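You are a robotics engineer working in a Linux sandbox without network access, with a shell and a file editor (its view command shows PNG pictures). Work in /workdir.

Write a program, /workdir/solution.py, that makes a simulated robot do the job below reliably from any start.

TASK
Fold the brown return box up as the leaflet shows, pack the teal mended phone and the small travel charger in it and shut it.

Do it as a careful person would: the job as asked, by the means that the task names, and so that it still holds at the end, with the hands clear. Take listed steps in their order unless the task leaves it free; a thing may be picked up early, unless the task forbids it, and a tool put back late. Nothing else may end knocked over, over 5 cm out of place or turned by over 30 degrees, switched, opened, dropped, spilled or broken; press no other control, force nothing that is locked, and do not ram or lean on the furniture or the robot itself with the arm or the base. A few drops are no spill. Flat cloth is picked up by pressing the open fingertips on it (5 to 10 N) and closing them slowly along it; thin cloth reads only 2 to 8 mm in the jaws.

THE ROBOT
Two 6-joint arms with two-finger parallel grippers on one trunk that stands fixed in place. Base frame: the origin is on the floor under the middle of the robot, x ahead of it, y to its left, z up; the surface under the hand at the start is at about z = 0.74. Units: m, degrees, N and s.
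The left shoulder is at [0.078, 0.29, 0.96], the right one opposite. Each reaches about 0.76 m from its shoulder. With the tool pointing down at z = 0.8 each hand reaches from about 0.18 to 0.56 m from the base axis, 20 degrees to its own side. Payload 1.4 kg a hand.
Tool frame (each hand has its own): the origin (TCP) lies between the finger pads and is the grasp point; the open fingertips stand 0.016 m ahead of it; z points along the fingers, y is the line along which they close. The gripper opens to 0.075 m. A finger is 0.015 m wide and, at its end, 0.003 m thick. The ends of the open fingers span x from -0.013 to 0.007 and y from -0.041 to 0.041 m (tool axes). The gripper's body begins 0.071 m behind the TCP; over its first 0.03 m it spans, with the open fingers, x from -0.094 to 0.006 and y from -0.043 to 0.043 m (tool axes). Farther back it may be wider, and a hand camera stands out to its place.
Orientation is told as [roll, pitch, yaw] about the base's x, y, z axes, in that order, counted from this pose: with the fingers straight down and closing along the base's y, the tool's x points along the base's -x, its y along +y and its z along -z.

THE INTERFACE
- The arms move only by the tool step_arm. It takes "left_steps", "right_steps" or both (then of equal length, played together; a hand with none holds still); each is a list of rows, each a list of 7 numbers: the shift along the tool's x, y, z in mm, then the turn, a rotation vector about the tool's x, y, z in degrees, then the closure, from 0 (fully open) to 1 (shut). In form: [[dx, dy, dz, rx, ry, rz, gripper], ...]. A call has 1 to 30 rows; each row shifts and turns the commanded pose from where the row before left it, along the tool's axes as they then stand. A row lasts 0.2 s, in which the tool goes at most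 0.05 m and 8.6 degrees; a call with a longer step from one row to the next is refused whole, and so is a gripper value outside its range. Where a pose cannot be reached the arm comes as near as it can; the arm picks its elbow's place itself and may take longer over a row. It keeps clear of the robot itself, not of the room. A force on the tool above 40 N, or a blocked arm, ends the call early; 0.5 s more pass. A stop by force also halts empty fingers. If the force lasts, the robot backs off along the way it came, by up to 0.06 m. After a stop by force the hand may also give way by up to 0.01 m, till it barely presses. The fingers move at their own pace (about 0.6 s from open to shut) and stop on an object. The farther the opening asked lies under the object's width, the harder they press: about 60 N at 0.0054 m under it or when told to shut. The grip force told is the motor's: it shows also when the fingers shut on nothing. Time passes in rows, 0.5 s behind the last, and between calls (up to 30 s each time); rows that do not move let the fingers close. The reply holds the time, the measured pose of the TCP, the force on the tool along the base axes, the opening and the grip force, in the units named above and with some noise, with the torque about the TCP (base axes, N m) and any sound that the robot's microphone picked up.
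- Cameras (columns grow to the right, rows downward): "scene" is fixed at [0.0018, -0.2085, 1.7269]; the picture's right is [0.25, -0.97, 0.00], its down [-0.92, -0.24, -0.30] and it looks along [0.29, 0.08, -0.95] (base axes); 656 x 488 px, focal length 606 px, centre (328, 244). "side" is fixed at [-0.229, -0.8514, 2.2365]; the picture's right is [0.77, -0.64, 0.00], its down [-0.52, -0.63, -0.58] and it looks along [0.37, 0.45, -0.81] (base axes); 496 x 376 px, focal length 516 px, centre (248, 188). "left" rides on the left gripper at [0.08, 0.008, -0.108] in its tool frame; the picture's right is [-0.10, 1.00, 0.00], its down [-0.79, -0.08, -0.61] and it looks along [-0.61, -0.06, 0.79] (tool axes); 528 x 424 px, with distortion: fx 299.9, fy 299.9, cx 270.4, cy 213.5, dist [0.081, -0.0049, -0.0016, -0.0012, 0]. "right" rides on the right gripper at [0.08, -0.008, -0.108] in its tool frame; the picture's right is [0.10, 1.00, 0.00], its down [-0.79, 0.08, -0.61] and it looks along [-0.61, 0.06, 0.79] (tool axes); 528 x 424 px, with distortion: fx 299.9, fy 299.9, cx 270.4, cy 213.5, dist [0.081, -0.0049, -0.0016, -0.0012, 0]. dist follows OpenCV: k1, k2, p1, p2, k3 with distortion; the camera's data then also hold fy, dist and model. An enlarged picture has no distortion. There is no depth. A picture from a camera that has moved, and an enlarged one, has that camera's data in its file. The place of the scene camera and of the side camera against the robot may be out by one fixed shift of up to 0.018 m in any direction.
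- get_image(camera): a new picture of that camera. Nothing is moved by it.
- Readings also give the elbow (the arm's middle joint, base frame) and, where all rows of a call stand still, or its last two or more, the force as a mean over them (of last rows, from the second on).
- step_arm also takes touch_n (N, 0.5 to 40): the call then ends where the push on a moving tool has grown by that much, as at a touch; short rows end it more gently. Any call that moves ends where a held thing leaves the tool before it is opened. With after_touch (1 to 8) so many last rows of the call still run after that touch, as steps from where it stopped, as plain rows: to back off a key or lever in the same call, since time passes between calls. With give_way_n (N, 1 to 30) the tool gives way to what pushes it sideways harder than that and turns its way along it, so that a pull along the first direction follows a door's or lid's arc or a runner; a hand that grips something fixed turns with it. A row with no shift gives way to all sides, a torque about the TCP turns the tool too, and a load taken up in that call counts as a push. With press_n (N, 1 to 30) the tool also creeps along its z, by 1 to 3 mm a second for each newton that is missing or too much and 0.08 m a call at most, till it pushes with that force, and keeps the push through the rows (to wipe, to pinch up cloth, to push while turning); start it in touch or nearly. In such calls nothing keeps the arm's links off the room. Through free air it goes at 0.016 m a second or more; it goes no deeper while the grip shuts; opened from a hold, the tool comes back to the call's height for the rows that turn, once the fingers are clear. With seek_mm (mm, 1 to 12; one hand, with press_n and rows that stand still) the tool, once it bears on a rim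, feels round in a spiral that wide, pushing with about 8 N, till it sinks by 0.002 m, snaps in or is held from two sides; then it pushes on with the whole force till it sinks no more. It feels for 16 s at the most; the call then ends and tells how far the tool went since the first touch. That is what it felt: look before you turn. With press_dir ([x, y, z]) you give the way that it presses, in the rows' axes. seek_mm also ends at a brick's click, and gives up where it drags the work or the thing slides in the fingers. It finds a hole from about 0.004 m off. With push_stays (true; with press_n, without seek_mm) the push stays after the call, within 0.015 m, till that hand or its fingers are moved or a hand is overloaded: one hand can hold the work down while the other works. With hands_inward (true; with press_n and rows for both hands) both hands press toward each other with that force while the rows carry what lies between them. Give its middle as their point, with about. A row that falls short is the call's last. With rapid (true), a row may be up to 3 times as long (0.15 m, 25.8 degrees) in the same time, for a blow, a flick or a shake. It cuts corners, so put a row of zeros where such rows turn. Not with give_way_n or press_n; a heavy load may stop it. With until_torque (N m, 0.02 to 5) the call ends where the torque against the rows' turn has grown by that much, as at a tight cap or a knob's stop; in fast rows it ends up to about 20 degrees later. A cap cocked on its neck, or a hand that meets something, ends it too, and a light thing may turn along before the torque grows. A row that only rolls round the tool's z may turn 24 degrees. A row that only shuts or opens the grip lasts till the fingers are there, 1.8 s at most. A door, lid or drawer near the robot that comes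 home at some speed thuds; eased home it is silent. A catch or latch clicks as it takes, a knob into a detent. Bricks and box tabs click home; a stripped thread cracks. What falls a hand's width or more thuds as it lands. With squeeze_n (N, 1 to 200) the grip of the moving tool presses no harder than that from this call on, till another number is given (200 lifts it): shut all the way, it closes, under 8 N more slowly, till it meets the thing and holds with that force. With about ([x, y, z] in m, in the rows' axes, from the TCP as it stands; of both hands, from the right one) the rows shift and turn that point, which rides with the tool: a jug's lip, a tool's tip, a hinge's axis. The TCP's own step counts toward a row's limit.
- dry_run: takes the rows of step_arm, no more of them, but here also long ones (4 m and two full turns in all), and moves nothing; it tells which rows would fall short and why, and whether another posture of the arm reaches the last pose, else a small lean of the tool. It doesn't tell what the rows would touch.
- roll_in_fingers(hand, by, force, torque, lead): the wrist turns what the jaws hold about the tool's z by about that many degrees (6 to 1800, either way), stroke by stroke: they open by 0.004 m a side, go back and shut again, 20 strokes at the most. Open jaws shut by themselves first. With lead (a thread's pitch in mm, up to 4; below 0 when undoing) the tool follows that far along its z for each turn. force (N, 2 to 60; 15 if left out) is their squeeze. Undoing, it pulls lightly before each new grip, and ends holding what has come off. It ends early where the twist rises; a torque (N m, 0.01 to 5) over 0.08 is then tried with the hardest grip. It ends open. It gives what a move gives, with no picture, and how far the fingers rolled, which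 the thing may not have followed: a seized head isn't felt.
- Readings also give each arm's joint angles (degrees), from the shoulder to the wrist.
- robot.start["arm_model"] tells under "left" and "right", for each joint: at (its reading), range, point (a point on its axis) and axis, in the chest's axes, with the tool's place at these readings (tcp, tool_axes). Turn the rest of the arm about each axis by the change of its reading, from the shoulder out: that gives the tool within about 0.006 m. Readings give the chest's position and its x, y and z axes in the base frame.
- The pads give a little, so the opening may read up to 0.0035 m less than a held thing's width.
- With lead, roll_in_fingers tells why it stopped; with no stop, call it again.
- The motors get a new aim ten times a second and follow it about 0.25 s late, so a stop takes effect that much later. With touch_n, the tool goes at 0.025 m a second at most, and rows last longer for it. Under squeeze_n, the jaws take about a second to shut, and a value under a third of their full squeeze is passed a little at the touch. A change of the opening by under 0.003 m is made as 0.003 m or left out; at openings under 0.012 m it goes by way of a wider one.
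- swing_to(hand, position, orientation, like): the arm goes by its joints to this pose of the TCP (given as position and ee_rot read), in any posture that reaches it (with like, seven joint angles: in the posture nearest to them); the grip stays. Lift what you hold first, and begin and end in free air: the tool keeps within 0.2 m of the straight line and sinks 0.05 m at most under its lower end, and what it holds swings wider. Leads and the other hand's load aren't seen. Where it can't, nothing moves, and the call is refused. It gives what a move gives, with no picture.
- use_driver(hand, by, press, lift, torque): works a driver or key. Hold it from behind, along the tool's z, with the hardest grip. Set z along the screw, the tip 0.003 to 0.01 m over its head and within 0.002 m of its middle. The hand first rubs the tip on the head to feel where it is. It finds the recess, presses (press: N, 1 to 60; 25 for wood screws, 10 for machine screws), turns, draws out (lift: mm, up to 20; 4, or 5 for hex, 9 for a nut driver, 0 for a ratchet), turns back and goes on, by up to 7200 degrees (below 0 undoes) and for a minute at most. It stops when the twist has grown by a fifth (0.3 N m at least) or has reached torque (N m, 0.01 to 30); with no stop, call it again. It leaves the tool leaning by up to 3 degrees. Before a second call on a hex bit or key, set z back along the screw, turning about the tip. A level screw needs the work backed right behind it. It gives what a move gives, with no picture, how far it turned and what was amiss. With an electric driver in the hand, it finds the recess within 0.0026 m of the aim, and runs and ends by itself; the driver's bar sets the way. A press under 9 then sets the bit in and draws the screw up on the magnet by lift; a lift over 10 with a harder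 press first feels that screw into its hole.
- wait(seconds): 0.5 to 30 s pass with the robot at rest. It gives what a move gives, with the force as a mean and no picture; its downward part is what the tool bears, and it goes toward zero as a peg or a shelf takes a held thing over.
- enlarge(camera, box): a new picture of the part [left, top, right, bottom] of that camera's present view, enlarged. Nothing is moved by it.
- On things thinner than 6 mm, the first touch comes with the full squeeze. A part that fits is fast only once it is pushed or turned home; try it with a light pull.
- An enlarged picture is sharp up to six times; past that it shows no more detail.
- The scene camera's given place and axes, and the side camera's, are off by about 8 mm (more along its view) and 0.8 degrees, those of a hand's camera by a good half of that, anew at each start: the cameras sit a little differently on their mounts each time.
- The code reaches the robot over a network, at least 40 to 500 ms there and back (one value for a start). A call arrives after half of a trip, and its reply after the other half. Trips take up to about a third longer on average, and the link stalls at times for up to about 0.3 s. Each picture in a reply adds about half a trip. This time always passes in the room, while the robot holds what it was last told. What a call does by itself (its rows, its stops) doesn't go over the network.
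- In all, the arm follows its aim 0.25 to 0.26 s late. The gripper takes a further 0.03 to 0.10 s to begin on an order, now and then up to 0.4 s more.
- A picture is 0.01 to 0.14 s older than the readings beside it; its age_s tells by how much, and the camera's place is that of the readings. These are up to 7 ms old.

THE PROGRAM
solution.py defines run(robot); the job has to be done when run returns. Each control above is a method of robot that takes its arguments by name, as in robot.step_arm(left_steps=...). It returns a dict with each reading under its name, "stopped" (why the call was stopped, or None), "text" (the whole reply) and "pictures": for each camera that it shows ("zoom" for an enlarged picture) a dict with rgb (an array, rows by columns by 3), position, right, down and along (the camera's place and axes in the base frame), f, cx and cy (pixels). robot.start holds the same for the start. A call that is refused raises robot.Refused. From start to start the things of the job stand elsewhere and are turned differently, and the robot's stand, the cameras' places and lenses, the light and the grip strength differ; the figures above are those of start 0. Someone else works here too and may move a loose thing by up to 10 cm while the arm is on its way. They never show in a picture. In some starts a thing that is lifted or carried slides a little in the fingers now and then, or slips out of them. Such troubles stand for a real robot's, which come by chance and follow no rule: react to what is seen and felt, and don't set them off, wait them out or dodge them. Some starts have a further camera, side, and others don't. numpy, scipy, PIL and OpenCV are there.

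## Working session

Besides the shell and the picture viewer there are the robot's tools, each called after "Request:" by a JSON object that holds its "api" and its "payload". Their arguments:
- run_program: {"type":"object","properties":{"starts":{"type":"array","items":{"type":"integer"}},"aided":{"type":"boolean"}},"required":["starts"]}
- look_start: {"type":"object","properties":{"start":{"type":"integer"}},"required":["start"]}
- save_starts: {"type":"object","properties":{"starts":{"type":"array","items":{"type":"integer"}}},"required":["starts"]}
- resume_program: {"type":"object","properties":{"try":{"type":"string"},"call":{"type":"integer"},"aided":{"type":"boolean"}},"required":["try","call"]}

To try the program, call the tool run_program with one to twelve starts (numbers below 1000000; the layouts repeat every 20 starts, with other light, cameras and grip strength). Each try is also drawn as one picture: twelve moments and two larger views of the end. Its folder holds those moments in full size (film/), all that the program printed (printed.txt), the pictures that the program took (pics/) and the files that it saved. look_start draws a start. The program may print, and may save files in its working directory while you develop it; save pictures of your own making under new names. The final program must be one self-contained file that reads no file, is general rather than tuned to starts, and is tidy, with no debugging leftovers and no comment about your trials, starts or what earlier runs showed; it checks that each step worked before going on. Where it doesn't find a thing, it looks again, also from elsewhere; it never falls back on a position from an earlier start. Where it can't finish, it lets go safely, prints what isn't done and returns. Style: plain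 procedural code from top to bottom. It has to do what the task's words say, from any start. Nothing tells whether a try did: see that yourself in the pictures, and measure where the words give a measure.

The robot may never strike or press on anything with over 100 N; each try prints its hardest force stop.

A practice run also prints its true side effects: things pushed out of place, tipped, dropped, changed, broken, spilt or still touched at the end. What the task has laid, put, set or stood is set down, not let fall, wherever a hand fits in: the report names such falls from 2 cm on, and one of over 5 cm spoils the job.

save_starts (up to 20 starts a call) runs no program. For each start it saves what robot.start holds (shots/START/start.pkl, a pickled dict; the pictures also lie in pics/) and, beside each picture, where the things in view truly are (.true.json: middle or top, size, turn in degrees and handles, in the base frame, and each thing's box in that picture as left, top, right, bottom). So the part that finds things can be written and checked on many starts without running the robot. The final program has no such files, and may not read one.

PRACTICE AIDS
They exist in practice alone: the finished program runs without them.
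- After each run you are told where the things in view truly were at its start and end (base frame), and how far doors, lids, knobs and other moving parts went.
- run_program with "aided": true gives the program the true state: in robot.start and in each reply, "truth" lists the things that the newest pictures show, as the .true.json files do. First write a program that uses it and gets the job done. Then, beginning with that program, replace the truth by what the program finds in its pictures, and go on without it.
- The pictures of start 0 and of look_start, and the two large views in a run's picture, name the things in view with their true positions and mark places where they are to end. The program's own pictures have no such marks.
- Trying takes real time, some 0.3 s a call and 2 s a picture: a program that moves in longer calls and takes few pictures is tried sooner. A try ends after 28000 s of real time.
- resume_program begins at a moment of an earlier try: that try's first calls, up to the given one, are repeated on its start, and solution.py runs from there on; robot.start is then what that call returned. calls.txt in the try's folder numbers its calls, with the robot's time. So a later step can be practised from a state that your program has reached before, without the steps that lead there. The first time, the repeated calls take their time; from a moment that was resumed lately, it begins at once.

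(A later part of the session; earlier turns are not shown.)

```bash
cd /workdir && cat src/b_see.py
```

```text
# ---------------------------------------------------------------- the blank (mm; u to its right, v toward the lid)

HALF_OUTLINE = [
    (27.5, -145.3), (30.5, -148.3), (60.5, -148.3), (63, -145.3), (75.8, -145.3), (78.7, -107.7), (79, -102),
    (83.3, -102), (83.3, -68), (82, -62), (82.5, -59), (84.8, -59), (84.8, -109.3), (109.3, -109.3), (119, -89.5),
    (119, -59), (121, -59), (121, 59), (119, 59), (119, 85), (109, 105), (85, 105), (85, 59), (82, 59), (82, 102),
    (78.3, 102), (78.3, 107.3), (83.5, 108.2), (88.3, 111.3), (96.3, 119.5), (102.5, 129), (108.4, 141),
    (108.4, 195.5), (78.3, 208), (78.3, 215), (72.3, 215.5), (60.5, 245.3)]
OUTLINE = np.array(HALF_OUTLINE + [(-u, v) for u, v in HALF_OUTLINE[::-1]]) / 1000


def edge_samples(polygon, step, shortest):
    """Points along a polygon's longer edges, with the outward normals."""
    turn = np.sign(cv2.contourArea(polygon.astype(np.float32), True))
    points, normals = [], []
    for a, b in zip(polygon, np.roll(polygon, -1, 0)):
        length = norm(b - a)
        if length >= shortest:
            n = max(1, int((length - 0.003) / step))
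            for t in (np.arange(n) + 0.5) / n:
                points.append(a + (b - a) * (0.0015 + t * (length - 0.003)) / length)
                normals.append(turn * np.array([b[1] - a[1], a[0] - b[0]]) / length)
    return np.array(points), np.array(normals)


def lying(x, y, yaw):
    return frame(rz(yaw), (x, y, BOARD_Z + CARD / 2))


# ---------------------------------------------------------------- cameras

def camera_frame(picture):
    u, _, v = np.linalg.svd(np.stack([picture["right"], picture["down"], picture["along"]], 1))
    return frame(u @ v, picture["position"])


def pixels(picture, X):
    """Where points given in the camera's own axes fall in the picture."""
    depth = np.maximum(X[..., 2], 1e-3)
    x, y = X[..., 0] / depth, X[..., 1] / depth
    if picture.get("dist") is not None:
        k1, k2, p1, p2, k3 = picture["dist"]
        r2 = np.minimum(x * x + y * y, 4)
        k = 1 + r2 * (k1 + r2 * (k2 + r2 * k3))
        x, y = x * k + 2 * p1 * x * y + p2 * (r2 + 2 * x * x), y * k + p1 * (r2 + 2 * y * y) + 2 * p2 * x * y
    return np.stack([picture["cx"] + picture["f"] * x, picture["cy"] + picture.get("fy", picture["f"]) * y], -1)


def project(picture, X):
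    return pixels(picture, carry(inv(picture["pose"]), X))


def hand_camera(hand, q, side, fix=None):
    fix = S[hand]["fix"] if fix is None else fix
    return true_tip(hand, q, side, fix) @ S[hand]["mount"] @ nudge(fix[12:18])


def look(camera):
    picture = dict(S["robot"].get_image(camera=camera)["pictures"][camera])
    if camera in HANDS:
        picture.update(hand=camera, q=S[camera]["q"], side=play_side(camera), width=S[camera]["width"])
        picture["pose"] = hand_camera(camera, picture["q"], picture["side"])
    else:
        picture["pose"] = camera_frame(picture) @ nudge(S.get("scene_fix", np.zeros(6)))
    picture["hidden"] = robot_mask(picture)
    return picture


def look_closely(points):
    """An enlarged part of the scene camera's view that holds these points."""
    view = S["scene"]
    spots = project(view, points)
    middle, half = (spots.max(0) + spots.min(0)) / 2, (spots.max(0) - spots.min(0)) / 2 + 8
    size = np.array(view["rgb"].shape[1::-1])
    half = size * np.clip((half / size).max(), 1 / 12, 0.5)
    middle = np.clip(middle, half, size - half)
    box = [int(v) for v in (*(middle - half), *(middle + half))]
    picture = dict(S["robot"].enlarge(camera="scene", box=box)["pictures"]["zoom"])
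    picture["pose"] = camera_frame(picture) @ nudge(S.get("scene_fix", np.zeros(6)))
    picture["hidden"] = robot_mask(picture)
    return picture


def corners(xs, ys, zs):
    return np.array([(x, y, z) for x in xs for y in ys for z in zs]) / 1000


def hand_shapes(width):
    """Convex pieces of a gripper, in the axes of its fingertips."""
    shapes = []
    for s in (-1, 1):
        half = width * 500
        cuts = [corners((back, 7), (s * half, s * (half + thick)), (-depth,))
                for depth, back, thick in ((0, -6, 2.5), (29, -32, 8), (52, -55, 18), (77, -98, 28), (90, -98, 28))]
        shapes += [np.vstack(pair) for pair in zip(cuts, cuts[1:])]
    return shapes + [corners((-98, 10), (-48 - width * 100, 48 + width * 100), (-82, -112))]


def arm_shapes(hand):
    """Convex pieces of a whole arm as it stands, in the base frame."""
    T = tip(hand)
    shapes = [carry(T, s) for s in hand_shapes(S[hand]["width"])]
    shapes += [carry(T, corners((-80, -8), (-36, 36), (-110, -165))), carry(T, corners((-20, 80), (-2, 18), (-117, -133))),
               carry(T, corners((72, 112), (-20, 24), (-106, -146)))]
    joints = links(hand, S[hand]["q"])[:4]
    ball = np.vstack([corners((-577, 577), (-577, 577), (-577, 577)), np.eye(3), -np.eye(3)])
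    for a, b, radius in zip(joints, joints[1:], (0.06, 0.055, 0.065)):
        shapes.append(np.vstack([a + ball * radius, b + ball * radius]))
    return shapes


def robot_mask(picture):
    """The part of a picture that the robot may cover."""
    mask = np.zeros(picture["rgb"].shape[:2], np.uint8)
    for hand in HANDS:
        shapes = arm_shapes(hand)
        for shape in shapes[:9] if picture.get("hand") == hand else shapes:
            X = carry(inv(picture["pose"]), shape)
            if (X[:, 2] > 0.01).sum() > 2:
                spots = np.clip(pixels(picture, X[X[:, 2] > 0.01]), -5000, 5000)
                cv2.fillConvexPoly(mask, cv2.convexHull(spots.astype(np.int32)), 1)
    grow = 9 if S.get("calibrated") else 31
    return cv2.dilate(mask, np.ones((grow, grow), np.uint8)) > 0


def sample(image, spots):
    spots = spots.astype(np.float32)
    return cv2.remap(image, spots[..., 0], spots[..., 1], cv2.INTER_LINEAR, borderValue=(np.nan,) * 3)


def brownness(picture):
    rgb = cv2.GaussianBlur(picture["rgb"].astype(np.float32), (0, 0), 0.7)
    return rgb[..., 0] - rgb[..., 2]


def steepest_fall(image, spots, normals, reach):
    """How far along each normal the image falls most steeply, and by how much."""
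    steps = np.arange(-reach - 1, reach + 1.01, 0.5)
    profile = sample(image, spots[:, None] + steps[None, :, None] * normals[:, None])
    fall = profile[:, :-4] - profile[:, 4:]
    seen = np.isfinite(fall[:, fall.shape[1] // 2])
    fall = np.nan_to_num(fall)
    i, k = np.arange(len(fall)), np.clip(fall.argmax(1), 1, fall.shape[1] - 2)
    a, b, c = fall[i, k - 1], fall[i, k], fall[i, k + 1]
    return steps[2:-2][k] + 0.5 * np.clip(0.5 * (a - c) / np.minimum(a - 2 * b + c, -1e-6), -1, 1), b * seen


def from_above(picture, image, xs, ys, z):
    """The image as a map of the plane at height z: rows along x, columns along y."""
    x, y = np.meshgrid(xs, ys, indexing="ij")
    X = carry(inv(picture["pose"]), np.stack([x, y, np.full_like(x, z)], -1))
    spots = pixels(picture, X)
    spots[X[..., 2] < 0.02] = -9
    return sample(image, spots)


def warmth(picture):
    rgb = cv2.GaussianBlur(picture["rgb"].astype(np.float32), (0, 0), 0.8)
    return (rgb[..., 0] - rgb[..., 2]) / (rgb[..., 0] + rgb[..., 2] + 10)


def search_blank(picture):
    """The best match of the blank's outline on the table, and how clearly it stands out."""
    cell, half = 0.005, 56
    xs, ys = np.arange(-0.1, 1.0, cell), np.arange(-0.5, 0.75, cell)
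    image = warmth(picture)
    image[picture["hidden"]] = np.nan
    view = from_above(picture, image, xs, ys, BOARD_Z + CARD)
    known = np.isfinite(view).astype(np.float32)
    view = np.nan_to_num(view)
    best = (-1, None)
    for yaw in np.arange(0, 360, 5) * DEG:
        inside = np.zeros((2 * half + 1,) * 2, np.uint8)
        cv2.fillPoly(inside, [np.int32(((OUTLINE @ rz(yaw)[:2, :2].T)[:, ::-1] / cell + half) * 16)], 1, shift=4)
        around = cv2.dilate(inside, np.ones((9, 9), np.uint8)) - inside
        rim = inside - cv2.erode(inside, np.ones((9, 9), np.uint8))
        means = []
        for part in (rim, around):
            part = (part / part.sum()).astype(np.float32)
            share = cv2.matchTemplate(known, part, cv2.TM_CCORR)
            means.append(cv2.matchTemplate(view, part, cv2.TM_CCORR) / np.maximum(share, 0.01))
        score = (means[0] - means[1]) * np.sqrt(np.clip(share, 0, 1)) * (share > 0.4)
        i, j = np.unravel_index(score.argmax(), score.shape)
        if score[i, j] > best[0]:
            best = (score[i, j], lying(xs[i + half], ys[j + half], yaw))
    return best


def fit_blank(picture, guess, reaches=(30, 20, 10, 5, 3, 3)):
    """The flat blank's pose in the camera's axes, by its outline, with the weight that it deserves."""
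    points, normals = edge_samples(OUTLINE, 0.003, 0.008)
    keep = (np.abs(np.abs(points[:, 0]) - 0.0835) > 0.0035) | (np.abs(points[:, 1]) > 0.11)
    points, normals = points[keep], np.c_[normals[keep], np.zeros(keep.sum())]
    image = brownness(picture)
    image[picture["hidden"]] = np.nan
    first = pose = inv(picture["pose"]) @ guess
    for reach in reaches:
        facing = ((inv(pose)[:2, 3] - points) * normals[:, :2]).sum(1) > 0
        X = np.c_[points, np.where(facing, -CARD / 2, CARD / 2)]
        spots = pixels(picture, carry(pose, X))
        along = pixels(picture, carry(pose, X + np.cross(UP, normals) * 0.001)) - spots
        across = along[:, ::-1] * (1, -1) / np.maximum(np.linalg.norm(along, axis=1), 1e-9)[:, None]
        across *= np.sign((across * (pixels(picture, carry(pose, X + normals * 0.001)) - spots)).sum(1))[:, None]
        offset, fall = steepest_fall(image, spots, across, reach)
        good = (fall > 8) & (carry(pose, X)[:, 2] > 0.02)
        if good.sum() < 40:
            return None
        X, across, found = X[good], across[good], (spots + offset[:, None] * across)[good]
        for _ in range(4):
            misses = [((pixels(picture, carry(pose @ nudge(x), X)) - found) * across).sum(1)
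                      for x in np.vstack([np.zeros(6), np.eye(6) * 1e-5])]
            miss, J = misses[0], (np.array(misses[1:]) - misses[0]).T / 1e-5
            weight = 1 / (1 + (miss / max(0.5, reach / 6)) ** 2) ** (2 if reach < 8 else 1)
            H = J.T @ (J * weight[:, None])
            prior = np.diag([1e3, 1e3, 1e3, 1e3, 1e3, 1e2]) * reach ** 2
            moved = inv(first) @ pose
            pull = prior @ np.r_[moved[:3, 3], rotvec(moved[:3, :3])]
            pose = pose @ nudge(-np.linalg.solve(H + prior, J.T @ (weight * miss) + pull))
    close = np.abs(miss) < 1
    if close.sum() < 50 or close.mean() < 0.7:
        return None
    return pose, np.linalg.inv(H + np.eye(6))


def find_edge(picture):
    """The board's left edge, as a frame on it whose y points off the board; None where it doesn't show."""
    image = np.log(cv2.GaussianBlur(picture["rgb"].astype(np.float32).sum(2), (0, 0), 0.7) + 10)
    image[picture["hidden"]] = np.nan
    xs, ys = np.arange(0.15, 0.9, 0.004), np.arange(-0.1, 0.6, 0.001)
    view = from_above(picture, image, xs, ys, BOARD_Z)
    blank = np.zeros(view.shape, np.uint8)
    spots = carry(S["box"], np.c_[OUTLINE, 0 * OUTLINE[:, 0]])
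    cv2.fillPoly(blank, [np.int32((spots[:, 1::-1] - (ys[0], xs[0])) / (0.001, 0.004))], 1)
    view[cv2.dilate(blank, np.ones((9, 33), np.uint8)) > 0] = np.nan
    rise = np.nan_to_num(np.roll(view, -3, 1) - np.roll(view, 3, 1))
    board = np.nanmedian(view[38:90, :int((S["box"][1, 3] - ys[0]) * 1000)])
    step = np.nan_to_num(np.roll(view, -20, 1) - np.roll(view, 20, 1))
    dark = np.maximum(np.roll(view, 20, 1), np.roll(view, 40, 1)) < board + 0.25
    rise = np.clip(rise, 0, None) * ((step > 0.2) & dark)
    rows, best = np.arange(len(xs)), (0, None)
    for slope in np.arange(-0.3, 0.3, 0.004):
        columns = np.arange(170, 530)[:, None] + np.int32(np.round(slope * (xs - 0.4) * 1000))
        score = np.minimum(rise[rows, np.clip(columns, 8, len(ys) - 9)], 0.4).sum(1)
        if score.max() > best[0]:
            best = (score.max(), np.clip(columns[score.argmax()], 8, len(ys) - 9))
    if best[0] < 5:
        return None
    near = rise[rows[:, None], best[1][:, None] + np.arange(-7, 8)] ** 2
    strength = near.max(1)
    good = strength > 0.4 * np.percentile(strength[strength > 0.02], 70)
    found = ys[best[1]] + near @ np.arange(-7, 8) / np.maximum(near.sum(1), 1e-9) / 1000
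    dx, dy, x, y = cv2.fitLine(np.float32(np.c_[xs, found][good] * 1000), cv2.DIST_WELSCH, 1.0, 0.01, 0.001).ravel()
    return frame(rz(np.arctan(dy / dx)), (0.4, (y + (400 - x) * dy / dx) / 1000, BOARD_Z))


def find_apexes(picture):
    """The corners of the two open fingertips, where they show against something bright."""
    image = cv2.GaussianBlur(picture["rgb"][..., 0].astype(np.float32), (0, 0), 0.7)
    found = []
    for s in (-1, 1):
        T = inv(S[picture["hand"]]["mount"])
        guess = pixels(picture, carry(T, np.array([APEX * (1, s, 1), APEX * (1, s, 1) + (0, s * 0.0044, -0.024)])))
        x, y = guess[0].astype(int)
        patch = image[y - 50:y + 60, x - 45:x + 45]
        low, high = np.percentile(patch, [4, 60])
        dark = (patch < (low + high) / 2).astype(np.uint8)
        count, labels = cv2.connectedComponents(cv2.morphologyEx(dark, cv2.MORPH_OPEN, np.ones((4, 4), np.uint8)))
        finger = labels == np.bincount(labels[-1], minlength=count + 1)[1:].argmax() + 1
        rows, columns = np.nonzero(finger)
        if high < 2 * low or not len(rows) or not 10 < rows.min() < 90 or finger[rows.min() + 6].sum() > 22:
            return None
        top = np.array([columns[rows <= rows.min() + 1].mean() + x - 45, rows.min() + y - 50.0])
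        down = unit(guess[1] - guess[0])
        out = s * np.array([down[1], -down[0]])
        edge = top + np.arange(7, 26)[:, None] * down
        offset, fall = steepest_fall(-image, edge, np.tile(out, (len(edge), 1)), 6)
        slope, side = np.polyfit(np.arange(7, 26), offset, 1)
        end, fall_end = steepest_fall(-image, top + (side - np.arange(2, 4.1))[:, None] * out, np.tile(-down, (3, 1)), 4)
        if min(fall.min(), fall_end.min()) < 0.2 * (high - low) or abs(slope) > 0.15:
            return None
        found.append(top + side * out - end.mean() * down)
    return np.array(found)


# ---------------------------------------------------------------- calibration

APEX = np.array([0.005, 0.0406, -0.0003])      # outer corner of an open fingertip on the camera's side
# Per arm: joint zeros, shift and tilt of its foot, shift and turn of its camera on the mount.
FIX_GUESS = np.r_[np.zeros(10), -1.0 * DEG, np.zeros(7)]
FIX_SPREAD = np.r_[np.array([1, 1, 1, 3, 3, 3]) * DEG, [0.005] * 3, np.array([0.2, 0.3, 0.05]) * DEG,
                   [0.006] * 3, [0.4 * DEG] * 3]
SCENE_SPREAD = np.r_[[0.012] * 3, [0.8 * DEG] * 3]
VIEW_NOISE = np.diag(np.r_[[0.0005] * 3, [0.1 * DEG] * 3] ** 2)


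def use_view(picture, reaches=(30, 20, 10, 5, 3, 3)):
    """Add a picture of the flat blank to what the calibration goes by."""
    fit = fit_blank(picture, S["box"], reaches)
    if fit is None:
        return False
    hand = picture.get("hand")
    view = dict(seen=fit[0], weight=np.linalg.cholesky(np.linalg.inv(fit[1] + VIEW_NOISE)).T, spell=len(S["spells"]) - 1)
    if hand:
        S[hand]["views"].append(dict(view, q=picture["q"], side=picture["side"]))
        apexes = find_apexes(picture) if picture["width"] > 0.074 else None
        if apexes is not None:
            S[hand]["apexes"].append(apexes)
            S[hand]["lens"] = {k: picture[k] for k in ("f", "fy", "cx", "cy", "dist") if k in picture}
    else:
        S["scene_views"].append(dict(view, pose=camera_frame(picture)))
    return True


def calibrate():
    """Find the errors of both arms and of the cameras, and the blank's places, that explain all views best."""
    def unpack(x):
        fixes = {hand: FIX_GUESS + FIX_SPREAD * x[18 * i:18 * i + 18] for i, hand in enumerate(HANDS)}
        return fixes, SCENE_SPREAD * x[36:42], [lying(*p) for p in x[42:].reshape(-1, 3) * 0.01]

    def misfit(view, camera, box):
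        D = inv(view["seen"]) @ inv(camera) @ box
        return view["weight"] @ np.r_[D[:3, 3], cv2.Rodrigues(D[:3, :3])[0].ravel()]

    def misfits(x):
        fixes, scene, boxes = unpack(x)
        out = [misfit(v, v["pose"] @ nudge(scene), boxes[v["spell"]]) for v in S["scene_views"]]
        for hand in HANDS:
            out += [misfit(v, hand_camera(hand, v["q"], v["side"], fixes[hand]), boxes[v["spell"]]) for v in S[hand]["views"]]
            if S[hand]["apexes"]:
                X = carry(inv(S[hand]["mount"] @ nudge(fixes[hand][12:])), [APEX * (1, -1, 1), APEX])
                out.append((pixels(S[hand]["lens"], X) - np.median(S[hand]["apexes"], 0)).ravel() / 0.4)
        return np.concatenate(out + [x[:42]])

    start = np.r_[S["errors"], np.ravel([(*T[:2, 3], yaw_of(T)) for T in S["spells"]]) * 100]
    result = least_squares(misfits, start, loss="soft_l1", f_scale=2.0, xtol=1e-5, ftol=1e-4, max_nfev=25)
    fixes, S["scene_fix"], S["spells"] = unpack(result.x)
    S["errors"], S["box"] = result.x[:42], S["spells"][-1]
    S["scene"]["pose"] = camera_frame(S["scene"]) @ nudge(S["scene_fix"])
    for hand in HANDS:
        S[hand]["fix"] = fixes[hand]
    return result.fun


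def viewpoint(hand, target, R, distance):
    """The fingertips' pose from which the hand camera has the target just ahead of the fingers."""
    return frame(R, target - R @ (S[hand]["mount"][:3, 3] + distance * unit([-0.38, 0, 0.92])))


def park(hand):
    return frame(tool(-UP, [-1, 0, 0]), (0.22, 0.46 if hand == "left" else -0.46, 0.96))
```

```bash
cd /workdir && cat src/c_box.py src/d_move.py src/dev.py src/e_cal.py src/x.py
```

```text
# ---------------------------------------------------------------- the folding box

# Each panel's parent, the middle of its crease (mm) and the way in which it lies from there.
CREASES = {"front": ("base", (0, -61.6), (0, -1)), "top": ("front", (0, -100.7), (0, -1)), "inner": ("top", (0, -107.7), (0, -1)),
           "back": ("base", (0, 61.6), (0, 1)), "lid": ("back", (0, 100.5), (0, 1)), "flap": ("lid", (0, 213.6), (0, 1))}
SIDES = {"left": -1, "right": 1}
for side, s in SIDES.items():
    CREASES[side + " side"] = ("base", (s * 81.5, 0), (s, 0))
    CREASES[side + " front ear"] = (side + " side", (s * 101.9, -58.1), (0, -1))
    CREASES[side + " back ear"] = (side + " side", (s * 101.9, 58.1), (0, 1))
    CREASES[side + " wing"] = ("lid", (s * 77, 160), (s, 0))


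def flat_crease(name):
    _, middle, way = CREASES[name]
    return frame(rz(np.arctan2(way[1], way[0])), (middle[0] / 1000, middle[1] / 1000, 0))


def placed(name, box=None, angles=None):
    """The move that takes a panel from the flat blank's axes to where it is in the room."""
    box, angles = S["box"] if box is None else box, S["angles"] if angles is None else angles
    if name == "base":
        return box
    return crease(name, box, angles) @ frame(ry(-angles[name] * DEG)) @ inv(flat_crease(name))


def crease(name, box=None, angles=None):
    """A crease's frame: x where its panel would lie unfolded, y along it, z toward the inside of the box."""
    return placed(CREASES[name][0], box, angles) @ flat_crease(name)


def spot(u, v, z=0.0):
    return carry(S["box"], np.array([u, v, z]) / 1000)


def heading(v):
    return np.arctan2(v[1], v[0]) / DEG


# ---------------------------------------------------------------- ways of touching

def finger_corners(depth):
    """Corners of the shut fingers, from their end back to this depth (m)."""
    return np.vstack([corners((-6 - 0.9 * d, 6), (-2.3 - 0.18 * d, 2.3 + 0.18 * d), (-d,)) for d in (0, depth * 1000)])


def touching(R, point, way, depth=0.0):
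    """The pose in which the shut fingers, coming along this way, just reach the plane through the point."""
    return frame(R, point - way * ((finger_corners(depth) @ R.T @ way).max() - 0.0007))


def drawn_back(T, distance):
    return T @ frame(p=(0, 0, -distance))


def least_slack(hand, poses):
    return min(slack(hand, T) for T in poses)


def is_clear(hand, poses):
    """Whether the arm can take these poses without meeting the robot's body or the other arm."""
    keys = [poses[i] for i in np.unique(np.linspace(0, len(poses) - 1, 14).astype(int))]
    way = list(np.linspace(S[hand]["aim"], joints_for(hand, above(keys[0], 0.16)), 7)) + [joints_for(hand, T) for T in keys]
    rows = [rows_between(hand, a, b, 1, S[hand]["grip"])[0] for a, b in zip(way, way[1:])]
    return max(short_rows(S["robot"].dry_run(**{hand + "_steps": rows})["text"]), default=0) <= 6


def best_of(hand, plans, enough=6):
    """The first of these lists of poses that keeps the joints well off their ends, else the one that comes nearest."""
    rated = sorted(((min(least_slack(hand, poses), enough), poses) for poses in plans), key=lambda pair: -pair[0])
    for margin, poses in rated:
        if margin > -1 and is_clear(hand, poses):
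            return poses
        print("   not clear", hand, round(margin))
    raise GiveUp(f"the {hand} hand cannot reach its work")


def travel(hand, *stations, grip=None):
    """Go through free air; the wrist turns joint by joint, so that it stays within its range."""
    poses, last = [], tip(hand)
    for T in stations:
        a, b = joints_for(hand, last), joints_for(hand, T)
        n = int(max(np.abs(b - a).max() / (7 * DEG), norm(T[:3, 3] - last[:3, 3]) / 0.035)) + 1
        for t in np.arange(1, n + 1) / n:
            P = true_tip(hand, a + t * (b - a))
            poses.append(shifted(P, UP * max(0, last[2, 3] + t * (T[2, 3] - last[2, 3]) - P[2, 3])))
        last = T
    follow(hand, poses, grip=grip)


def above(T, height):
    return shifted(T, UP * max(0, BOARD_Z + height - T[2, 3]))


def come_to(hand, T, grip, height=0.09, within=0.0015):
    """Rise, cross over and come down on T."""
    go(hand, above(tip(hand), height))
    travel(hand, above(T, height), grip=grip)
    go(hand, T, pace=0.02, within=within)


def withdraw(hand, grip=None):
    go(hand, above(tip(hand), 0.16))
    travel(hand, park(hand), grip=grip)
    if S[hand]["astray"]:
        swing(hand, park(hand))


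def pin(hand, point, leans, force=18):
    """Hold the card down at this point with the shut fingers."""
    poses = best_of(hand, ([shifted(touching(R, point, -UP), UP * z) for z in (0.008, 0, 0.07)] for R in leans))
    come_to(hand, poses[0], 1.0, 0.07, 0.002)
    forces = np.r_[0, 0, 0, np.linspace(2, force, 6)]
    way = [between(poses[0], poses[1], min(1, (i + 1) / 3)) for i in range(len(forces))]
    follow(hand, way, [[(-UP * f, None)] for f in forces], rest=2)


def unpin(hand):
    T = tip(hand)
    ease_off(hand, [shifted(T, UP * z) for z in (0.001, 0.001, 0.002, 0.003)])
    go(hand, shifted(T, UP * 0.02), pace=0.01)


def arc(H, R, angles, radii, along=0.0, depth=0.0):
    """Poses of the shut fingers against a panel's outer face as it turns about the crease H, and the face's normals."""
    poses, normals = [], []
    for angle, radius in zip(angles, np.broadcast_to(radii, len(angles))):
        P = H @ frame(ry(-angle * DEG))
        poses.append(touching(R, carry(P, (radius, along, -CARD / 2)), P[:3, 2], depth))
        normals.append(P[:3, 2])
    return poses, normals


def leans_of(hand, way, tilts):
    """Tool axes that lean toward this heading with the fingers closing that way, or turned a little from it."""
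    return [leaning(way + off, tilt, way + off + (90 if hand == "left" else -90))
            for tilt in tilts for off in (0, -15, 15, -28)]


# ---------------------------------------------------------------- development only
import pickle, time, os
np.set_printoptions(suppress=True, precision=1, linewidth=200)


class Counted:
    def __init__(self, robot, n=0):
        self.robot, self.n, self.start, self.Refused, self.last = robot, n, robot.start, robot.Refused, robot.start

    def __getattr__(self, name):
        def call(**kw):
            self.n += 1
            self.last = getattr(self.robot, name)(**kw)
            for l in self.last["text"].splitlines():
                if "heard" in l: print("   >>", self.n, l)
            return self.last
        return call


def ckpt(name):
    pickle.dump(({k: v for k, v in S.items() if k != "robot"}, S["robot"].n), open(f"ck_{name}.pkl", "wb"))
    print(f"== ckpt {name} call {S['robot'].n} t={S['reply']['time_s']}")


def restore(robot, path):
    state, n = pickle.load(open(path, "rb"))
    S.clear(); S.update(state); S["robot"] = Counted(robot, n)


def truth():
    return {t["name"].replace("brown return box", "").strip() or "box": t for t in S["robot"].last.get("truth", [])}


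def tell(label="", *hands):
    t = truth()
    s = label
    for k, v in t.items():
        if "now" in v and "peak" not in label and "angles" in S: S["angles"][short(k)] = v["now"]
    for h in hands:
        s += f" {h[0]}tip {carry(inv(S['box']), tip(h)[:3, 3]) * 1000} w {S[h]['width'] * 1000:.1f} F {np.array(S['reply'][h + '_wrist_force'])}"
    if "box" in t: s += f" box {t['box']['centre']} {t['box']['yaw']} tilt {t['box']['tilt']}"
    s += " | " + ", ".join(f"{short(k).replace('left ', 'L').replace('right ', 'R')} {v['now']:.0f}" for k, v in t.items() if "now" in v and abs(v["now"]) > 0.9)
    snd = {k: v for k, v in S["reply"].items() if "sound" in k or "hear" in k}
    print(s, snd or "")


def keep(name, picture):
    pickle.dump((picture, truth(), {k: S[k] for k in ("box", "angles", "gauge") if k in S}), open(f"p_{name}.pkl", "wb"))
    cv2.imwrite(f"p_{name}.png", picture["rgb"][..., ::-1])


def snap(name, r=0.15, c=None):
    c = S["box"][:3, 3] if c is None else c
    keep(name, look_closely(c + corners((-r * 700, r * 700), (-r * 700, r * 700), (0, 40))))


def short(k):
    return {"front wall": "front", "wall top": "top", "inner wall": "inner", "back wall": "back", "lid flap": "flap"}.get(k, k.replace("lid wing", "wing"))


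def cheat(name=None):
    """Follow the box by the truth (aided runs only)."""
    p = look_closely(spot(0, 30) + corners((-190, 190), (-190, 190), (0, 40)))
    t = truth()
    if "box" in t:
        T = lying(*t["box"]["centre"][:2], t["box"]["yaw"] * DEG)
        if "gauge" not in S: S["gauge"] = S["box"] @ inv(T)
        S["box"] = S["gauge"] @ T
    for k, v in t.items():
        if "now" in v: S["angles"][short(k)] = v["now"]
    if name:
        keep(name, p); tell(name)


def peek(label, *hands):
    p = look(hands[0])
    t = truth()
    keep(f"{S['robot'].n}_" + label.replace(" ", "_"), p)
    tell(label, *hands)


def closure(width):
    return float(np.clip(1 - width / 0.075, 0, 1))


observe = cheat


def inbox_(p):
    return carry(inv(S["box"]), p) * 1000


def trace(hand, T):
    p = look(S["trace"] if S["trace"] in HANDS else hand)
    keep(f"{S['robot'].n}_tr", p)
    t = truth()
    print(f"w{S[hand]['width'] * 1000:.0f}", inbox_(tip(hand)[:3, 3]), inbox_(tip(hand)[:3, 3]) - inbox_(T[:3, 3]), "F", inbox_(np.array(S["reply"][hand + "_wrist_force"]) / 1000 + S["box"][:3, 3]),
          ", ".join(f"{short(k).replace('left ', 'L').replace('right ', 'R')} {v['now']:.0f}" for k, v in t.items() if "now" in v and abs(v["now"]) > 2.9 and any(w in k for w in S.get("watch", [""]))))


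def model_force(hand):
    q = S[hand]["q"]; T = true_tip(hand, q)
    J = np.array([np.r_[(true_tip(hand, q + e * 1e-5) - T)[:3, 3], rotvec(true_tip(hand, q + e * 1e-5)[:3, :3] @ T[:3, :3].T)] for e in np.eye(6)]) / 1e-5
    return inbox_(np.linalg.solve(J, STIFFNESS * (S[hand]["aim"] - q))[:3] / 1000 + S["box"][:3, 3])


def extra():
    return [l for l in S["reply"]["text"].splitlines() if not l.startswith(("left", "right", "chest", "time"))]


def survey(hand, plan):
    middle = carry(S["box"], (0, 0.02, 0))
    heading = np.arctan2(*(middle - ARM_FOOT[hand])[1::-1])
    for i, (pitch, roll, turn, distance) in enumerate(plan):
        for extra in range(0, 40, 5):
            R = rz(heading) @ ry(-(pitch + extra) * DEG) @ rx(roll * DEG) @ POINT_DOWN @ rz(turn * DEG)
            T = viewpoint(hand, middle, R, distance)
            if slack(hand, T) > 3: break
        else:
            continue
        a = S[hand]["aim"]; b = joints_for(hand, T)
        n = int(np.abs(b - a).max() / (6 * DEG)) + 1
        send({hand: list(np.linspace(a, b, n + 1)[1:]) + [b] * 2})
        p = look(hand)
        ok = use_view(p)
        if not ok: print(hand, i, extra, "no fit")
        if i == 0: calibrate()


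def startup(robot):
    begin(Counted(robot))
    for hand in HANDS:
        swing(hand, park(hand))
    S["scene"] = look("scene")
    score, S["box"] = search_blank(S["scene"])
    print("blank", score, S["box"][:3, 3] * 1000, yaw_of(S["box"]) / DEG)
    S.update(spells=[S["box"]], scene_views=[], errors=np.zeros(42))
    print(use_view(look_closely(carry(S["box"], np.c_[OUTLINE * 1.1, 0 * OUTLINE[:, 0]]))))
    calibrate()
    plan = [(5, 0, 0, .36), (0, 0, 60, .3), (25, 25, 50, .26), (30, 0, 0, .2), (25, -25, -50, .26), (0, 0, -60, .28), (0, 0, 0, .22)]
    for hand in HANDS:
        survey(hand, plan)
        go(hand, shifted(tip(hand), UP * .08), park(hand))
    t = time.process_time()
    r = calibrate()
    S["calibrated"] = True
    print("cal", time.process_time() - t, np.sqrt((r ** 2).mean()), np.abs(r).max(), [len(S[h]["apexes"]) for h in HANDS], S["box"][:3, 3] * 1000, yaw_of(S["box"]) / DEG)
    ckpt("cal")


def state(label):
    p = look("left"); t = truth(); look("right"); t = {**truth(), **t}
    print(label, {short(k): v["now"] for k, v in t.items() if "now" in v and ("lid" in k or "back wall" in k)})


def run(robot):
    restore(robot, "/workdir/runs/073_start6/ck_entered.pkl")
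    S["trace"] = None
    state("in")
    T = tip("left")
    ease_off("left", [shifted(T, UP * z) for z in (0.001, 0.002, 0.003, 0.004)])
    state("eased")
    for z in (0.008, 0.015, 0.03):
        go("left", shifted(T, UP * z), pace=0.005); state(z)
    cheat("x")
    for z in (52, 48, 45, 42, 39, 36):
        R = leaning(90, 20, 180)
        go("left", touching(R, spot(0, -38, 62), -UP), grip=1.0)
        go("left", touching(R, spot(0, -38, z), -UP), pace=0.005, within=0.002); state(f"at {z} F {S['reply']['left_wrist_force']}")
        go("left", touching(R, spot(0, -38, 62), -UP), pace=0.005); state("    off")
```

```bash
cd /workdir && cat src/f_fold.py src/g_lid.py
```

```text
# ---------------------------------------------------------------- the steps of the leaflet

def slide_path(start, end, about):
    """Box poses from one to the other, turning about a point of the box."""
    turn = wrap(yaw_of(end) - yaw_of(start))
    a, b = carry(start, about), carry(end, about)
    n = int(max(abs(turn) / (4 * DEG), norm(b - a) / 0.008)) + 1
    return [frame(rz(yaw_of(start) + t * turn), a + t * (b - a)) @ frame(p=-np.asarray(about)) for t in np.linspace(0, 1, n + 1)]


def side_at_edge():
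    return "left" if S["box"][1, 0] < 0 else "right"


def first_station():
    """Where the flat blank lies along the board's left edge with one side jutting over it."""
    lid_away = (S["edge"][:3, 0] @ S["box"][:3, 1]) > 0
    return station(-90, 0.37, 0.094) if lid_away else station(90, 0.4, 0.094)


def drag_by_slot(goal):
    """Put one fingertip into a slot and draw the flat blank along by it."""
    width, play = 0.05, 8.5 * DEG
    inward = -np.sign(goal[:3, 0] @ S["edge"][:3, 1])
    before = goal @ frame(p=(-inward * 0.03, 0, 0))
    way = slide_path(S["box"], before, (0, 0.04, 0))
    share = np.r_[np.linspace(0, 1, len(way)), np.ones(6)]
    way += [between(before, goal, t) for t in np.linspace(0, 1, 7)[1:]]

    def plan(slot, camera, roll):
        R = tool((0, np.sin(roll), -np.cos(roll)), (camera, 0, 0))
        hold = frame(R, np.sign(roll) * np.array([0, np.cos(roll), np.sin(roll)]) * (width / 2 + 0.0012))
        seek = [(-0.049, 0.006)] + [(-0.049, z) for z in (0.003, 0.0005, -0.001)] + [(v, -0.002) for v in np.arange(-0.0505, -0.061, -0.0015)]
        seek += [(-0.058, -0.0035), (-0.0556, -0.004)]
        return [S["box"] @ frame(p=(slot, v, z)) @ hold for v, z in seek] + [
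            B @ frame(rz(-inward * play * t), (slot + inward * 0.0123 * t, -0.0556, -0.004)) @ hold for B, t in zip(way, share)]

    poses = best_of("left", (plan(inward * s * 0.045, camera, roll * DEG) for roll in (8, -8, 15, -15, 22, -22) for s in (1, -1) for camera in (1, -1)))
    come_to("left", poses[0], closure(width), within=0.001)
    follow("left", poses[1:], rest=2)
    go("left", above(tip("left"), 0.03), pace=0.008)
    withdraw("left")


def fold_up(hand, name, R, along=0.0):
    """From under its edge, turn a side up and well past upright, since it springs back."""
    angles = np.r_[np.arange(10, 147, 4), 146]
    H = crease(name)
    poses, normals = arc(H, R, angles, 0.0305, along)
    pushes = [[(n * 5 - H[:3, 0] * np.interp(a, (20, 50), (1.5, 0)), None)] for a, n in zip(angles, normals)]
    track(hand, poses, pushes)
    peek(name + " peak", hand)
    ease_off(hand, poses[-5:15:-1])
    go(hand, drawn_back(tip(hand), 0.05), pace=0.008)
    peek("done", hand)


def raise_first_side():
    name = side_at_edge() + " side"
    H = crease(name)
    out = heading(H[:3, 0])
    pin("right", carry(H, (-0.07, 0, CARD / 2)), leans_of("right", out + 180, (40, 48, 55)))
    R = leaning(out, 50, out + 90)
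    table = [touching(R, carry(H, (r, 0, -CARD / 2 - 0.006)), -UP) for r in (0.054, 0.048, 0.042, 0.037, 0.033, 0.031)]
    come_to("left", shifted(table[0], UP * 0.004), 1.0)
    follow("left", [shifted(table[0], UP * 0.001)] + table, [[(-UP * 0.5 - H[:3, 0] * f, None)] for f in (0, 0, 0.5, 1, 1, 2, 2)], rest=1)
    peek("under", "left")
    fold_up("left", name, R)
    unpin("right")
    for hand in HANDS:
        withdraw(hand)


def wall_holds():
    """Ways to hold the walls that stand by their faces, in the box's axes."""
    for side, s in SIDES.items():
        name = side + " side"
        if S["angles"][name] > 45:
            point = carry(placed(name, np.eye(4)), (s * 0.1035, -0.005, 0))
            for lean in {max(S["angles"][name], 72), max(S["angles"][name], 84)}:
                down = -(flat_crease(name) @ frame(ry(-lean * DEG)))[:3, 0]
                for camera, aside in ((1, 0), (-1, 0), (-1, 18), (1, 18))[:3 if S["angles"]["back"] > 20 else 4]:
                    yield frame(rx(-camera * aside * DEG) @ tool(down, (0, camera, 0)), point)
    if S["angles"]["inner"] > 75:
        for way in (0, 180):
            for aside in (0, 15, 30):
                yield frame(leaning(way, aside, way), (0, -0.0581, 0.02))


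def slide_box(goal, width=0.032):
    """Take the box by a standing wall and slide it toward the goal, as far as one hold allows."""
    way = slide_path(S["box"], goal, (0, 0, 0))
    options = []
    for hand in HANDS:
        for hold in wall_holds():
            poses = [drawn_back(way[0] @ hold, 0.035)] + [B @ hold for B in way]
            slacks = np.minimum.accumulate([slack(hand, T) for T in poses])
            count = (slacks > 5).sum()
            if count > 2:
                options.append((count, min(slacks[count - 1], 25), hand, poses[:count]))
    for _, _, hand, poses in sorted(options, key=lambda o: o[:2], reverse=True):
        if is_clear(hand, poses):
            break
    else:
        raise GiveUp("no hand can take hold of the box")
    print("slide", hand, len(poses), len(way) + 1, inbox_(poses[1][:3, 3]))
    come_to(hand, poses[0], closure(width), 0.15)
    go(hand, poses[1], pace=0.012, within=0.0015)
    set_grip(hand, 1.0, rows=5, squeeze_n=25)
    follow(hand, [shifted(T, UP * 0.007) for T in poses[1:]] + line(shifted(poses[-1], UP * 0.007), poses[-1], 0.003), rest=2)
    print("off", (tip(hand) - poses[-1])[:3, 3] * 1000)
    set_grip(hand, closure(width - 0.005), rows=3, squeeze_n=200)
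    go(hand, drawn_back(tip(hand), 0.04), pace=0.012)
    withdraw(hand)


def bring_box(goal, within=0.008, turn=4):
    for _ in range(5):
        off = inv(goal) @ S["box"]
        if norm(off[:2, 3]) < within and abs(yaw_of(off)) < turn * DEG:
            return
        slide_box(goal)
        observe("slid")


def station(yaw, x, inside):
    """A pose of the box by the board's left edge: its turn from the edge, its x, and how far in its middle lies."""
    return shifted(S["edge"] @ frame(rz(yaw * DEG), (x - 0.4, -inside, 0)), UP * CARD / 2)


def tip_up(point, R):
    """Press what juts over the board's edge down to the table, so that the blank's other end rises."""
    T = touching(R, point, -UP)
    come_to("left", shifted(T, UP * 0.005), 1.0)
    follow("left", [shifted(T, -UP * z) for z in (-0.002, 0, 0.002, 0.004, 0.006, 0.007)], [[(-UP * f, None)] for f in (0, 0, 1, 2, 3, 4)], rest=2)


def slip_under(name, R, radius):
    """With the panel's edge held up, bring the right hand's fingertips under it and set them on the board."""
    H = crease(name)
    way = [touching(R, carry(H, (r, 0, -CARD / 2 + z)), -UP) for r, z in ((radius + 0.03, 0.004), (radius, 0.003), (radius, -0.001))]
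    come_to("right", way[0], 1.0)
    go("right", way[1], pace=0.006)
    follow("right", [way[2]] * 2, [[(-UP * f, None)] for f in (2, 4)], rest=1)


def raise_second_side():
    first = side_at_edge() + " side"
    name = "left side" if first == "right side" else "right side"
    H = crease(name)
    out = heading(H[:3, 0])
    tip_up(carry(crease(first), (-0.009, 0, CARD / 2)), leaning(out + 180, 5, out - 90))
    peek("tipped", "left")
    R = leaning(out, 50, out - 90)
    slip_under(name, R, 0.031)
    peek("under", "right")
    unpin("left")
    pin("left", carry(H, (-0.075, 0, CARD / 2)), leans_of("left", out + 180, (25, 35)))
    peek("pinned", "left", "right")
    fold_up("right", name, R)
    unpin("left")
    for hand in HANDS:
        withdraw(hand)


def fold_ear(side, end):
    """Sweep an ear round into the box, well past its place."""
    name = f"{side} {end} ear"
    angles = np.r_[np.arange(min(S['angles'][name], 40) - 16, 167, 6), 167, 167, 167]
    out, back = crease(side + " side")[:3, 0], S["box"][:3, 1]

    def plan(lean, turn):
        R = rot(np.cross(UP, out) * lean * DEG) @ leaning(heading(back), 20, heading(back) + turn)
        poses, normals = [], []
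        for angle in angles:
            H = crease(name, angles={**S["angles"], side + " side": np.interp(angle, (0, 40), (S["angles"][side + " side"], max(82, S["angles"][side + " side"])))})
            sense = np.sign(H[2, 1])
            pose, normal = arc(H, R, [angle], 0.032, sense * 0.001, 0.015)
            poses, normals = poses + pose, normals + normal
        S["normals"] = normals
        return poses

    poses = best_of("left", (plan(lean, turn) for lean in (10, 0, -8) for turn in (0, 20)))
    come_to("left", poses[0], 1.0, 0.075)
    pushes = [[(n * np.interp(a, (-5, 15), (0, 1.5)), None)] for a, n in zip(angles, S["normals"])]
    track("left", poses, pushes, most=3)
    peek(name + " peak", "left")
    ease_off("left", poses[-4:-22:-1])
    go("left", above(tip("left"), 0.06), pace=0.01)


def fold_ears():
    out = heading(-S["box"][:3, 1])
    for end, v in (("back", -30), ("front", -125)):
        pin("right", spot(0, v, 1.4), leans_of("right", out, (48, 55)), 20)
        for side in SIDES:
            fold_ear(side, end)
            peek("done", "left")
        unpin("right")
    for hand in HANDS:
        withdraw(hand)


def far_side():
    return "right side" if S["box"][0, 0] > 0 else "left side"


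def side_hold(name, angle, lean=35, along=0.027):
    """The left hand's pose when it holds a side at this angle, leaning toward the lid."""
    P = crease(name) @ frame(ry(-angle * DEG))
    back = S["box"][:3, 1]
    fingers = -P[:3, 0] * np.cos(lean * DEG) - back * np.sin(lean * DEG)
    return frame(tool(fingers, back), P[:3, 3] + P[:3, 0] * 0.019 + back * along)


def hold_upright(name, leans):
    """Take a side between the left hand's fingers and hold it upright."""
    angles = np.linspace(max(S["angles"][name], 74), 91, 5)
    poses = best_of("left", ([drawn_back(side_hold(name, angles[0], lean), 0.04)] + [side_hold(name, a, lean) for a in angles] for lean in leans))
    come_to("left", poses[0], closure(0.03))
    go("left", poses[1], pace=0.012, within=0.0015)
    set_grip("left", 1.0, rows=5, squeeze_n=40)
    follow("left", poses[2:], rest=2)
    settle("left")
    S["held"] = poses[-1]


def let_go():
    """Take the load off the left hand, open it and draw it back."""
    ease_off("left", [tip("left")] * 3)
    set_grip("left", closure(0.026))
    go("left", drawn_back(tip("left"), 0.045), pace=0.012)


def on_inner_wall(front, top, inner, radius):
    """A point (v, z in mm) of the inner wall at these crease angles, and the normal of the wall's inner face."""
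    angles = np.cumsum([front, top, inner]) * DEG
    point = np.array([-61.6, 0]) + np.array([39.1, 7, radius]) @ np.c_[-np.cos(angles), np.sin(angles)]
    return point, np.array([np.sin(angles[2]), np.cos(angles[2])])


def at_front(point, lean, offset=0.0):
    """The right hand's pose, leaning outward, with the spot between its fingertips offset (mm) from this point."""
    out = heading(-S["box"][:3, 1])
    R = rot(np.cross(UP, toward(out)) * lean * DEG) @ leaning(out - 90, S["aside"], out - 90)
    across = S["box"][:3, :3] @ (0, np.cos(lean * DEG), np.sin(lean * DEG))
    return frame(R, spot(-30 * np.sign(S["box"][0, 0]), *point) + across * offset / 1000)


def in_section(vector):
    return S["box"][:3, :3] @ (0, *vector)


def lift_by_side(pitch):
    """With the left hand on a side, tilt the box so that its front (pitch below 0) or its lid comes off the board."""
    pivot = frame(S["box"][:3, :3], spot(0, -150 * np.sign(pitch)))
    go("left", pivot @ frame(rx(pitch * DEG)) @ inv(pivot) @ S["held"], pace=0.005, within=0.002)


def bear_down(force=12):
    way = line(tip("left"), S["held"], 0.005)
    follow("left", way + way[-1:] * 4, [[(-UP * f, None)] for f in np.r_[np.zeros(len(way)), np.arange(1, 5) * force / 4]], rest=1)


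def astride(keys, counts):
    """The right hand's way with its inner fingertip on the inner wall and the other outside the front wall. Each key holds
    the three crease angles, the tip's radius (mm), the hand's lean and opening (mm), and its push inward and upward."""
    rows = np.vstack([keys[:1]] + [np.linspace(a, b, n + 1)[1:] for a, b, n in zip(keys, keys[1:], counts)])
    poses = []
    for *state, radius, lean, width, _, _ in rows:
        point, normal = on_inner_wall(*state, radius)
        poses.append(at_front(point - normal * 2.2, lean, -width / 2 - 1))
    return poses, [[(in_section(row[6:]), None)] for row in rows], [closure(row[5] / 1000) for row in rows]


def raise_front():
    """Push the front wall up against the held side's edge, and bend its top in over the ears."""
    S["aside"] = 15
    while S["aside"] < 30 and slack("right", at_front((-53, 20), 0)) < 18:
        S["aside"] += 7.5
    lift_by_side(-5)
    low = 2 + 5 * np.sin(S["aside"] * DEG)
    come_to("right", at_front((-170, low + 2), 52), 1.0)
    go("right", at_front((-130, low), 52), pace=0.006)
    peek("under", "right")
    bear_down()
    poses, pushes, grips = astride([(8, 0, 0, 22, 52, 0, 1, 2), (48, 0, 0, 19, 50, 0, 2.5, 2), (80, 3, 3, 18, 42, 44, 3, 0.5),
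                                    (91, 10, 8, 17, 36, 44, 5, -1), (91, 58, 10, 18, 14, 44, 3, -8)], (9, 8, 3, 9))
    track("right", poses, pushes, grips=grips, most=4)
    ckpt("level")


def close_front():
    poses, pushes, grips = astride([(91, 58, 10, 18, 14, 44, 3, -8), (91, 88, 14, 21, 10, 44, 1, -11)], (6,))
    track("right", poses[1:], pushes[1:], grips=grips[1:], most=4)
    ease_off("left", [tip("left")] * 2)
    go("left", shifted(tip("left"), -unit(S["box"][:3, 0] * np.sign(S["box"][0, 0])) * 0.012), pace=0.01)
    go("left", drawn_back(tip("left"), 0.06))
    trace("right", poses[-1])
    ckpt("capped")
    poses, pushes, grips = astride([(91, 88, 14, 21, 10, 44, 1, -11), (90, 92, 45, 23, 3, 44, -1, -10)], (9,))
    track("right", poses[1:], pushes[1:], grips=grips[1:], most=4, behind=0.005)
    ckpt("sloped")
    poses, pushes, grips = astride([(90, 92, 45, 23, 3, 44, -1, -10), (90, 92, 48, 23, 2, 24, 0, -8)], (4,))
    follow("right", poses, pushes, grip=grips, rest=2)
    trace("right", poses[-1])
    T = at_front((-58.1, 16), 0)
    for g in (0.018, 0.014, 0.0):
        follow("right", [T] * 3, [[(-UP * 6, None)]] * 3, grip=closure(g), rest=2, squeeze_n=200)
        trace("right", T)
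    ckpt("squeezed")


def push_side(name, along=0.044):
    """Push a side upright from outside with the left hand's shut fingers."""
    H = crease(name)
    back = heading(S["box"][:3, 1])
    sense = np.sign(H[:3, 1] @ S["box"][:3, 1])
    angles = np.r_[np.arange(50, 93, 6), 92, 92]
    poses = best_of("left", (arc(H, leaning(back, lean, camera), angles, 0.029, sense * along, 0.012)[0]
                             for lean in (44, 36) for camera in (back, back + 20, back + 45)))
    aside = S["box"][:3, 1] * 0.03
    go("left", above(shifted(tip("left"), aside), 0.075))
    travel("left", above(shifted(poses[0], aside), 0.075), grip=1.0)
    go("left", above(poses[0], 0.05), poses[0], pace=0.02, within=0.003)
    follow("left", poses, [[(-H[:3, 0] * np.interp(a, (65, 80, 92), (0, 4, 3)), None)] for a in angles], rest=2)


def take_front(point=(-58.1, 20)):
    """Take the finished front wall between the right hand's fingers."""
    hold = at_front(point, 0)
    come_to("right", hold, closure(0.034))
    set_grip("right", 1.0, rows=5, squeeze_n=30)
    return inv(S["box"]) @ hold


def release_front():
    ease_off("right", [tip("right")] * 2)
    set_grip("right", closure(0.03), squeeze_n=200)
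    withdraw("right")


def draw_tray(goal, hold):
    follow("right", [B @ hold for B in slide_path(S["box"], goal, (0, 0, 0))[1:]], rest=2)
    settle("right")
    S["box"] = goal


def raise_back(hold):
    """Tilt the tray so that the left hand gets under the lid's end, and swing the back wall upright with the lid on it."""
    pivot = S["box"] @ frame(p=(0, -0.063, 0))
    go("right", pivot @ frame(rx(6 * DEG)) @ inv(pivot) @ S["box"] @ hold, pace=0.004, within=0.002)
    H = crease("back")
    out = heading(H[:3, 0])
    angles, radii = np.r_[np.arange(2, 105, 3), 104], np.r_[np.linspace(0.172, 0.14, 20), [0.14] * 16]
    start, *poses = best_of("left", ([touching(R, carry(H, (0.205, 0, 0.001)), -UP)] + arc(H, R, angles, radii)[0]
                                     for R in leans_of("left", out, (52, 45))))
    come_to("left", start, 1.0)
    go("left", poses[0], pace=0.008)
    follow("right", [S["box"] @ hold] * 3, [[(-UP * 4, None)]] * 3)
    follow("left", poses[1:], rest=2)
    peek("back up", "left", "right")
    follow("left", poses[:11:-1])
    go("left", drawn_back(tip("left"), 0.06))


def crease_flat(name, folder, along, radius, turns, peak=178):
    """Rock the box onto its lid, so that a wing or the flap comes down on one hand's fingertips, and fold that flat."""
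    pinner, sense = ("right", 1) if folder == "left" else ("left", -1)
    H = crease(name, angles={**S["angles"], "back": 0, "lid": 0})
    along *= np.sign(H[:3, 1] @ S["box"][:3, 1])
    angles = np.r_[np.linspace(10, peak, 28), peak, peak]
    out = heading(H[:3, 0])

    def plan(R):
        under = touching(R, carry(H, (radius - 0.001, along, -CARD / 2)), -UP)
        return [shifted(drawn_back(under, 0.03), H[:3, 0] * 0.01), under] + arc(H, R, angles, radius, along)[0]

    start, under, *poses = best_of(folder, (plan(leaning(out + off, 50, out + off + sense * camera)) for off in turns for camera in (90, 65)))
    normals = arc(H, np.eye(3), angles, radius)[1]
    come_to(folder, start, 1.0, 0.14, 0.004)
    go(folder, under, pace=0.012, within=0.0015)

    def rocking(R):
        panels = [crease("back") @ frame(ry(-angle * DEG)) for angle in np.linspace(S["angles"]["back"] + 14, 0, 16)]
        return [touching(R, carry(P, (0.094, 0, CARD / 2)), -P[:3, 2]) for P in panels]

    rock = best_of(pinner, map(rocking, leans_of(pinner, out + 180, (30, 38))))
    come_to(pinner, rock[0], 1.0, 0.14)
    forces = np.r_[np.zeros(len(rock) - 3), np.linspace(1, 20, 8)]
    follow(pinner, rock + rock[-1:] * 5, [[(-UP * f, None)] for f in forces], rest=2)
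    peek("rocked", folder, pinner)
    track(folder, poses, [[(n * 5, None)] for n in normals])
    peek(name + " peak", folder)
    ease_off(folder, poses[-5:10:-1])
    go(folder, drawn_back(tip(folder), 0.06), pace=0.01)
    unpin(pinner)
    follow(pinner, rock[-5::-1])
    for hand in (pinner, folder):
        withdraw(hand)


def rock_back():
    """The box may stay on its lid: ease the tray down onto the board with a hand astride its front wall."""
    hand = "right" if abs(yaw_of(S["box"])) < 45 * DEG else "left"
    hinge = S["box"] @ frame(p=(0, 0.0616, 0))
    ridge = [carry(hinge @ frame(rx(-tilt * DEG)), (0, -0.12, 0.04)) - UP * 0.014 for tilt in np.linspace(S["angles"]["back"], 0, 14)]
    leans = [S["box"][:3, :3] @ leaning(way, aside, way) for aside in (15, 0, 30) for way in (180, 0)]
    poses = best_of(hand, ([frame(R, point) for point in ridge] for R in leans))
    come_to(hand, poses[0], closure(0.05), 0.16, 0.004)
    follow(hand, poses[1:], grip=[closure(w) for w in np.linspace(0.05, 0.03, 13)], rest=1)
    withdraw(hand)


def on_corner(back, lid, lean, width, depth, along=0.02):
    """The left hand's pose astride the lid's front corner, with its rear fingertip this far down the lid's outer face."""
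    P = placed("lid", angles={"back": back, "lid": lid})
    rear = heading(S["box"][:3, 1])
    R = leaning(rear, lean, rear + 90)
    across = S["box"][:3, :3] @ (0, np.cos(lean * DEG), -np.sin(lean * DEG))
    return frame(R, carry(P, (along, 0.215 - depth, -CARD / 2 - 0.0005)) - across * width / 2)


def lid_way(keys, counts):
    """Each key holds the back wall's and the lid's crease angles, the hand's lean, its opening and depth (mm), and its push."""
    rows = np.vstack([keys[:1]] + [np.linspace(a, b, n + 1)[1:] for a, b, n in zip(keys, keys[1:], counts)])
    return ([on_corner(*row[:3], *row[3:5] / 1000) for row in rows], [[(in_section(row[5:]), None)] for row in rows],
            [closure(row[3] / 1000) for row in rows])
```

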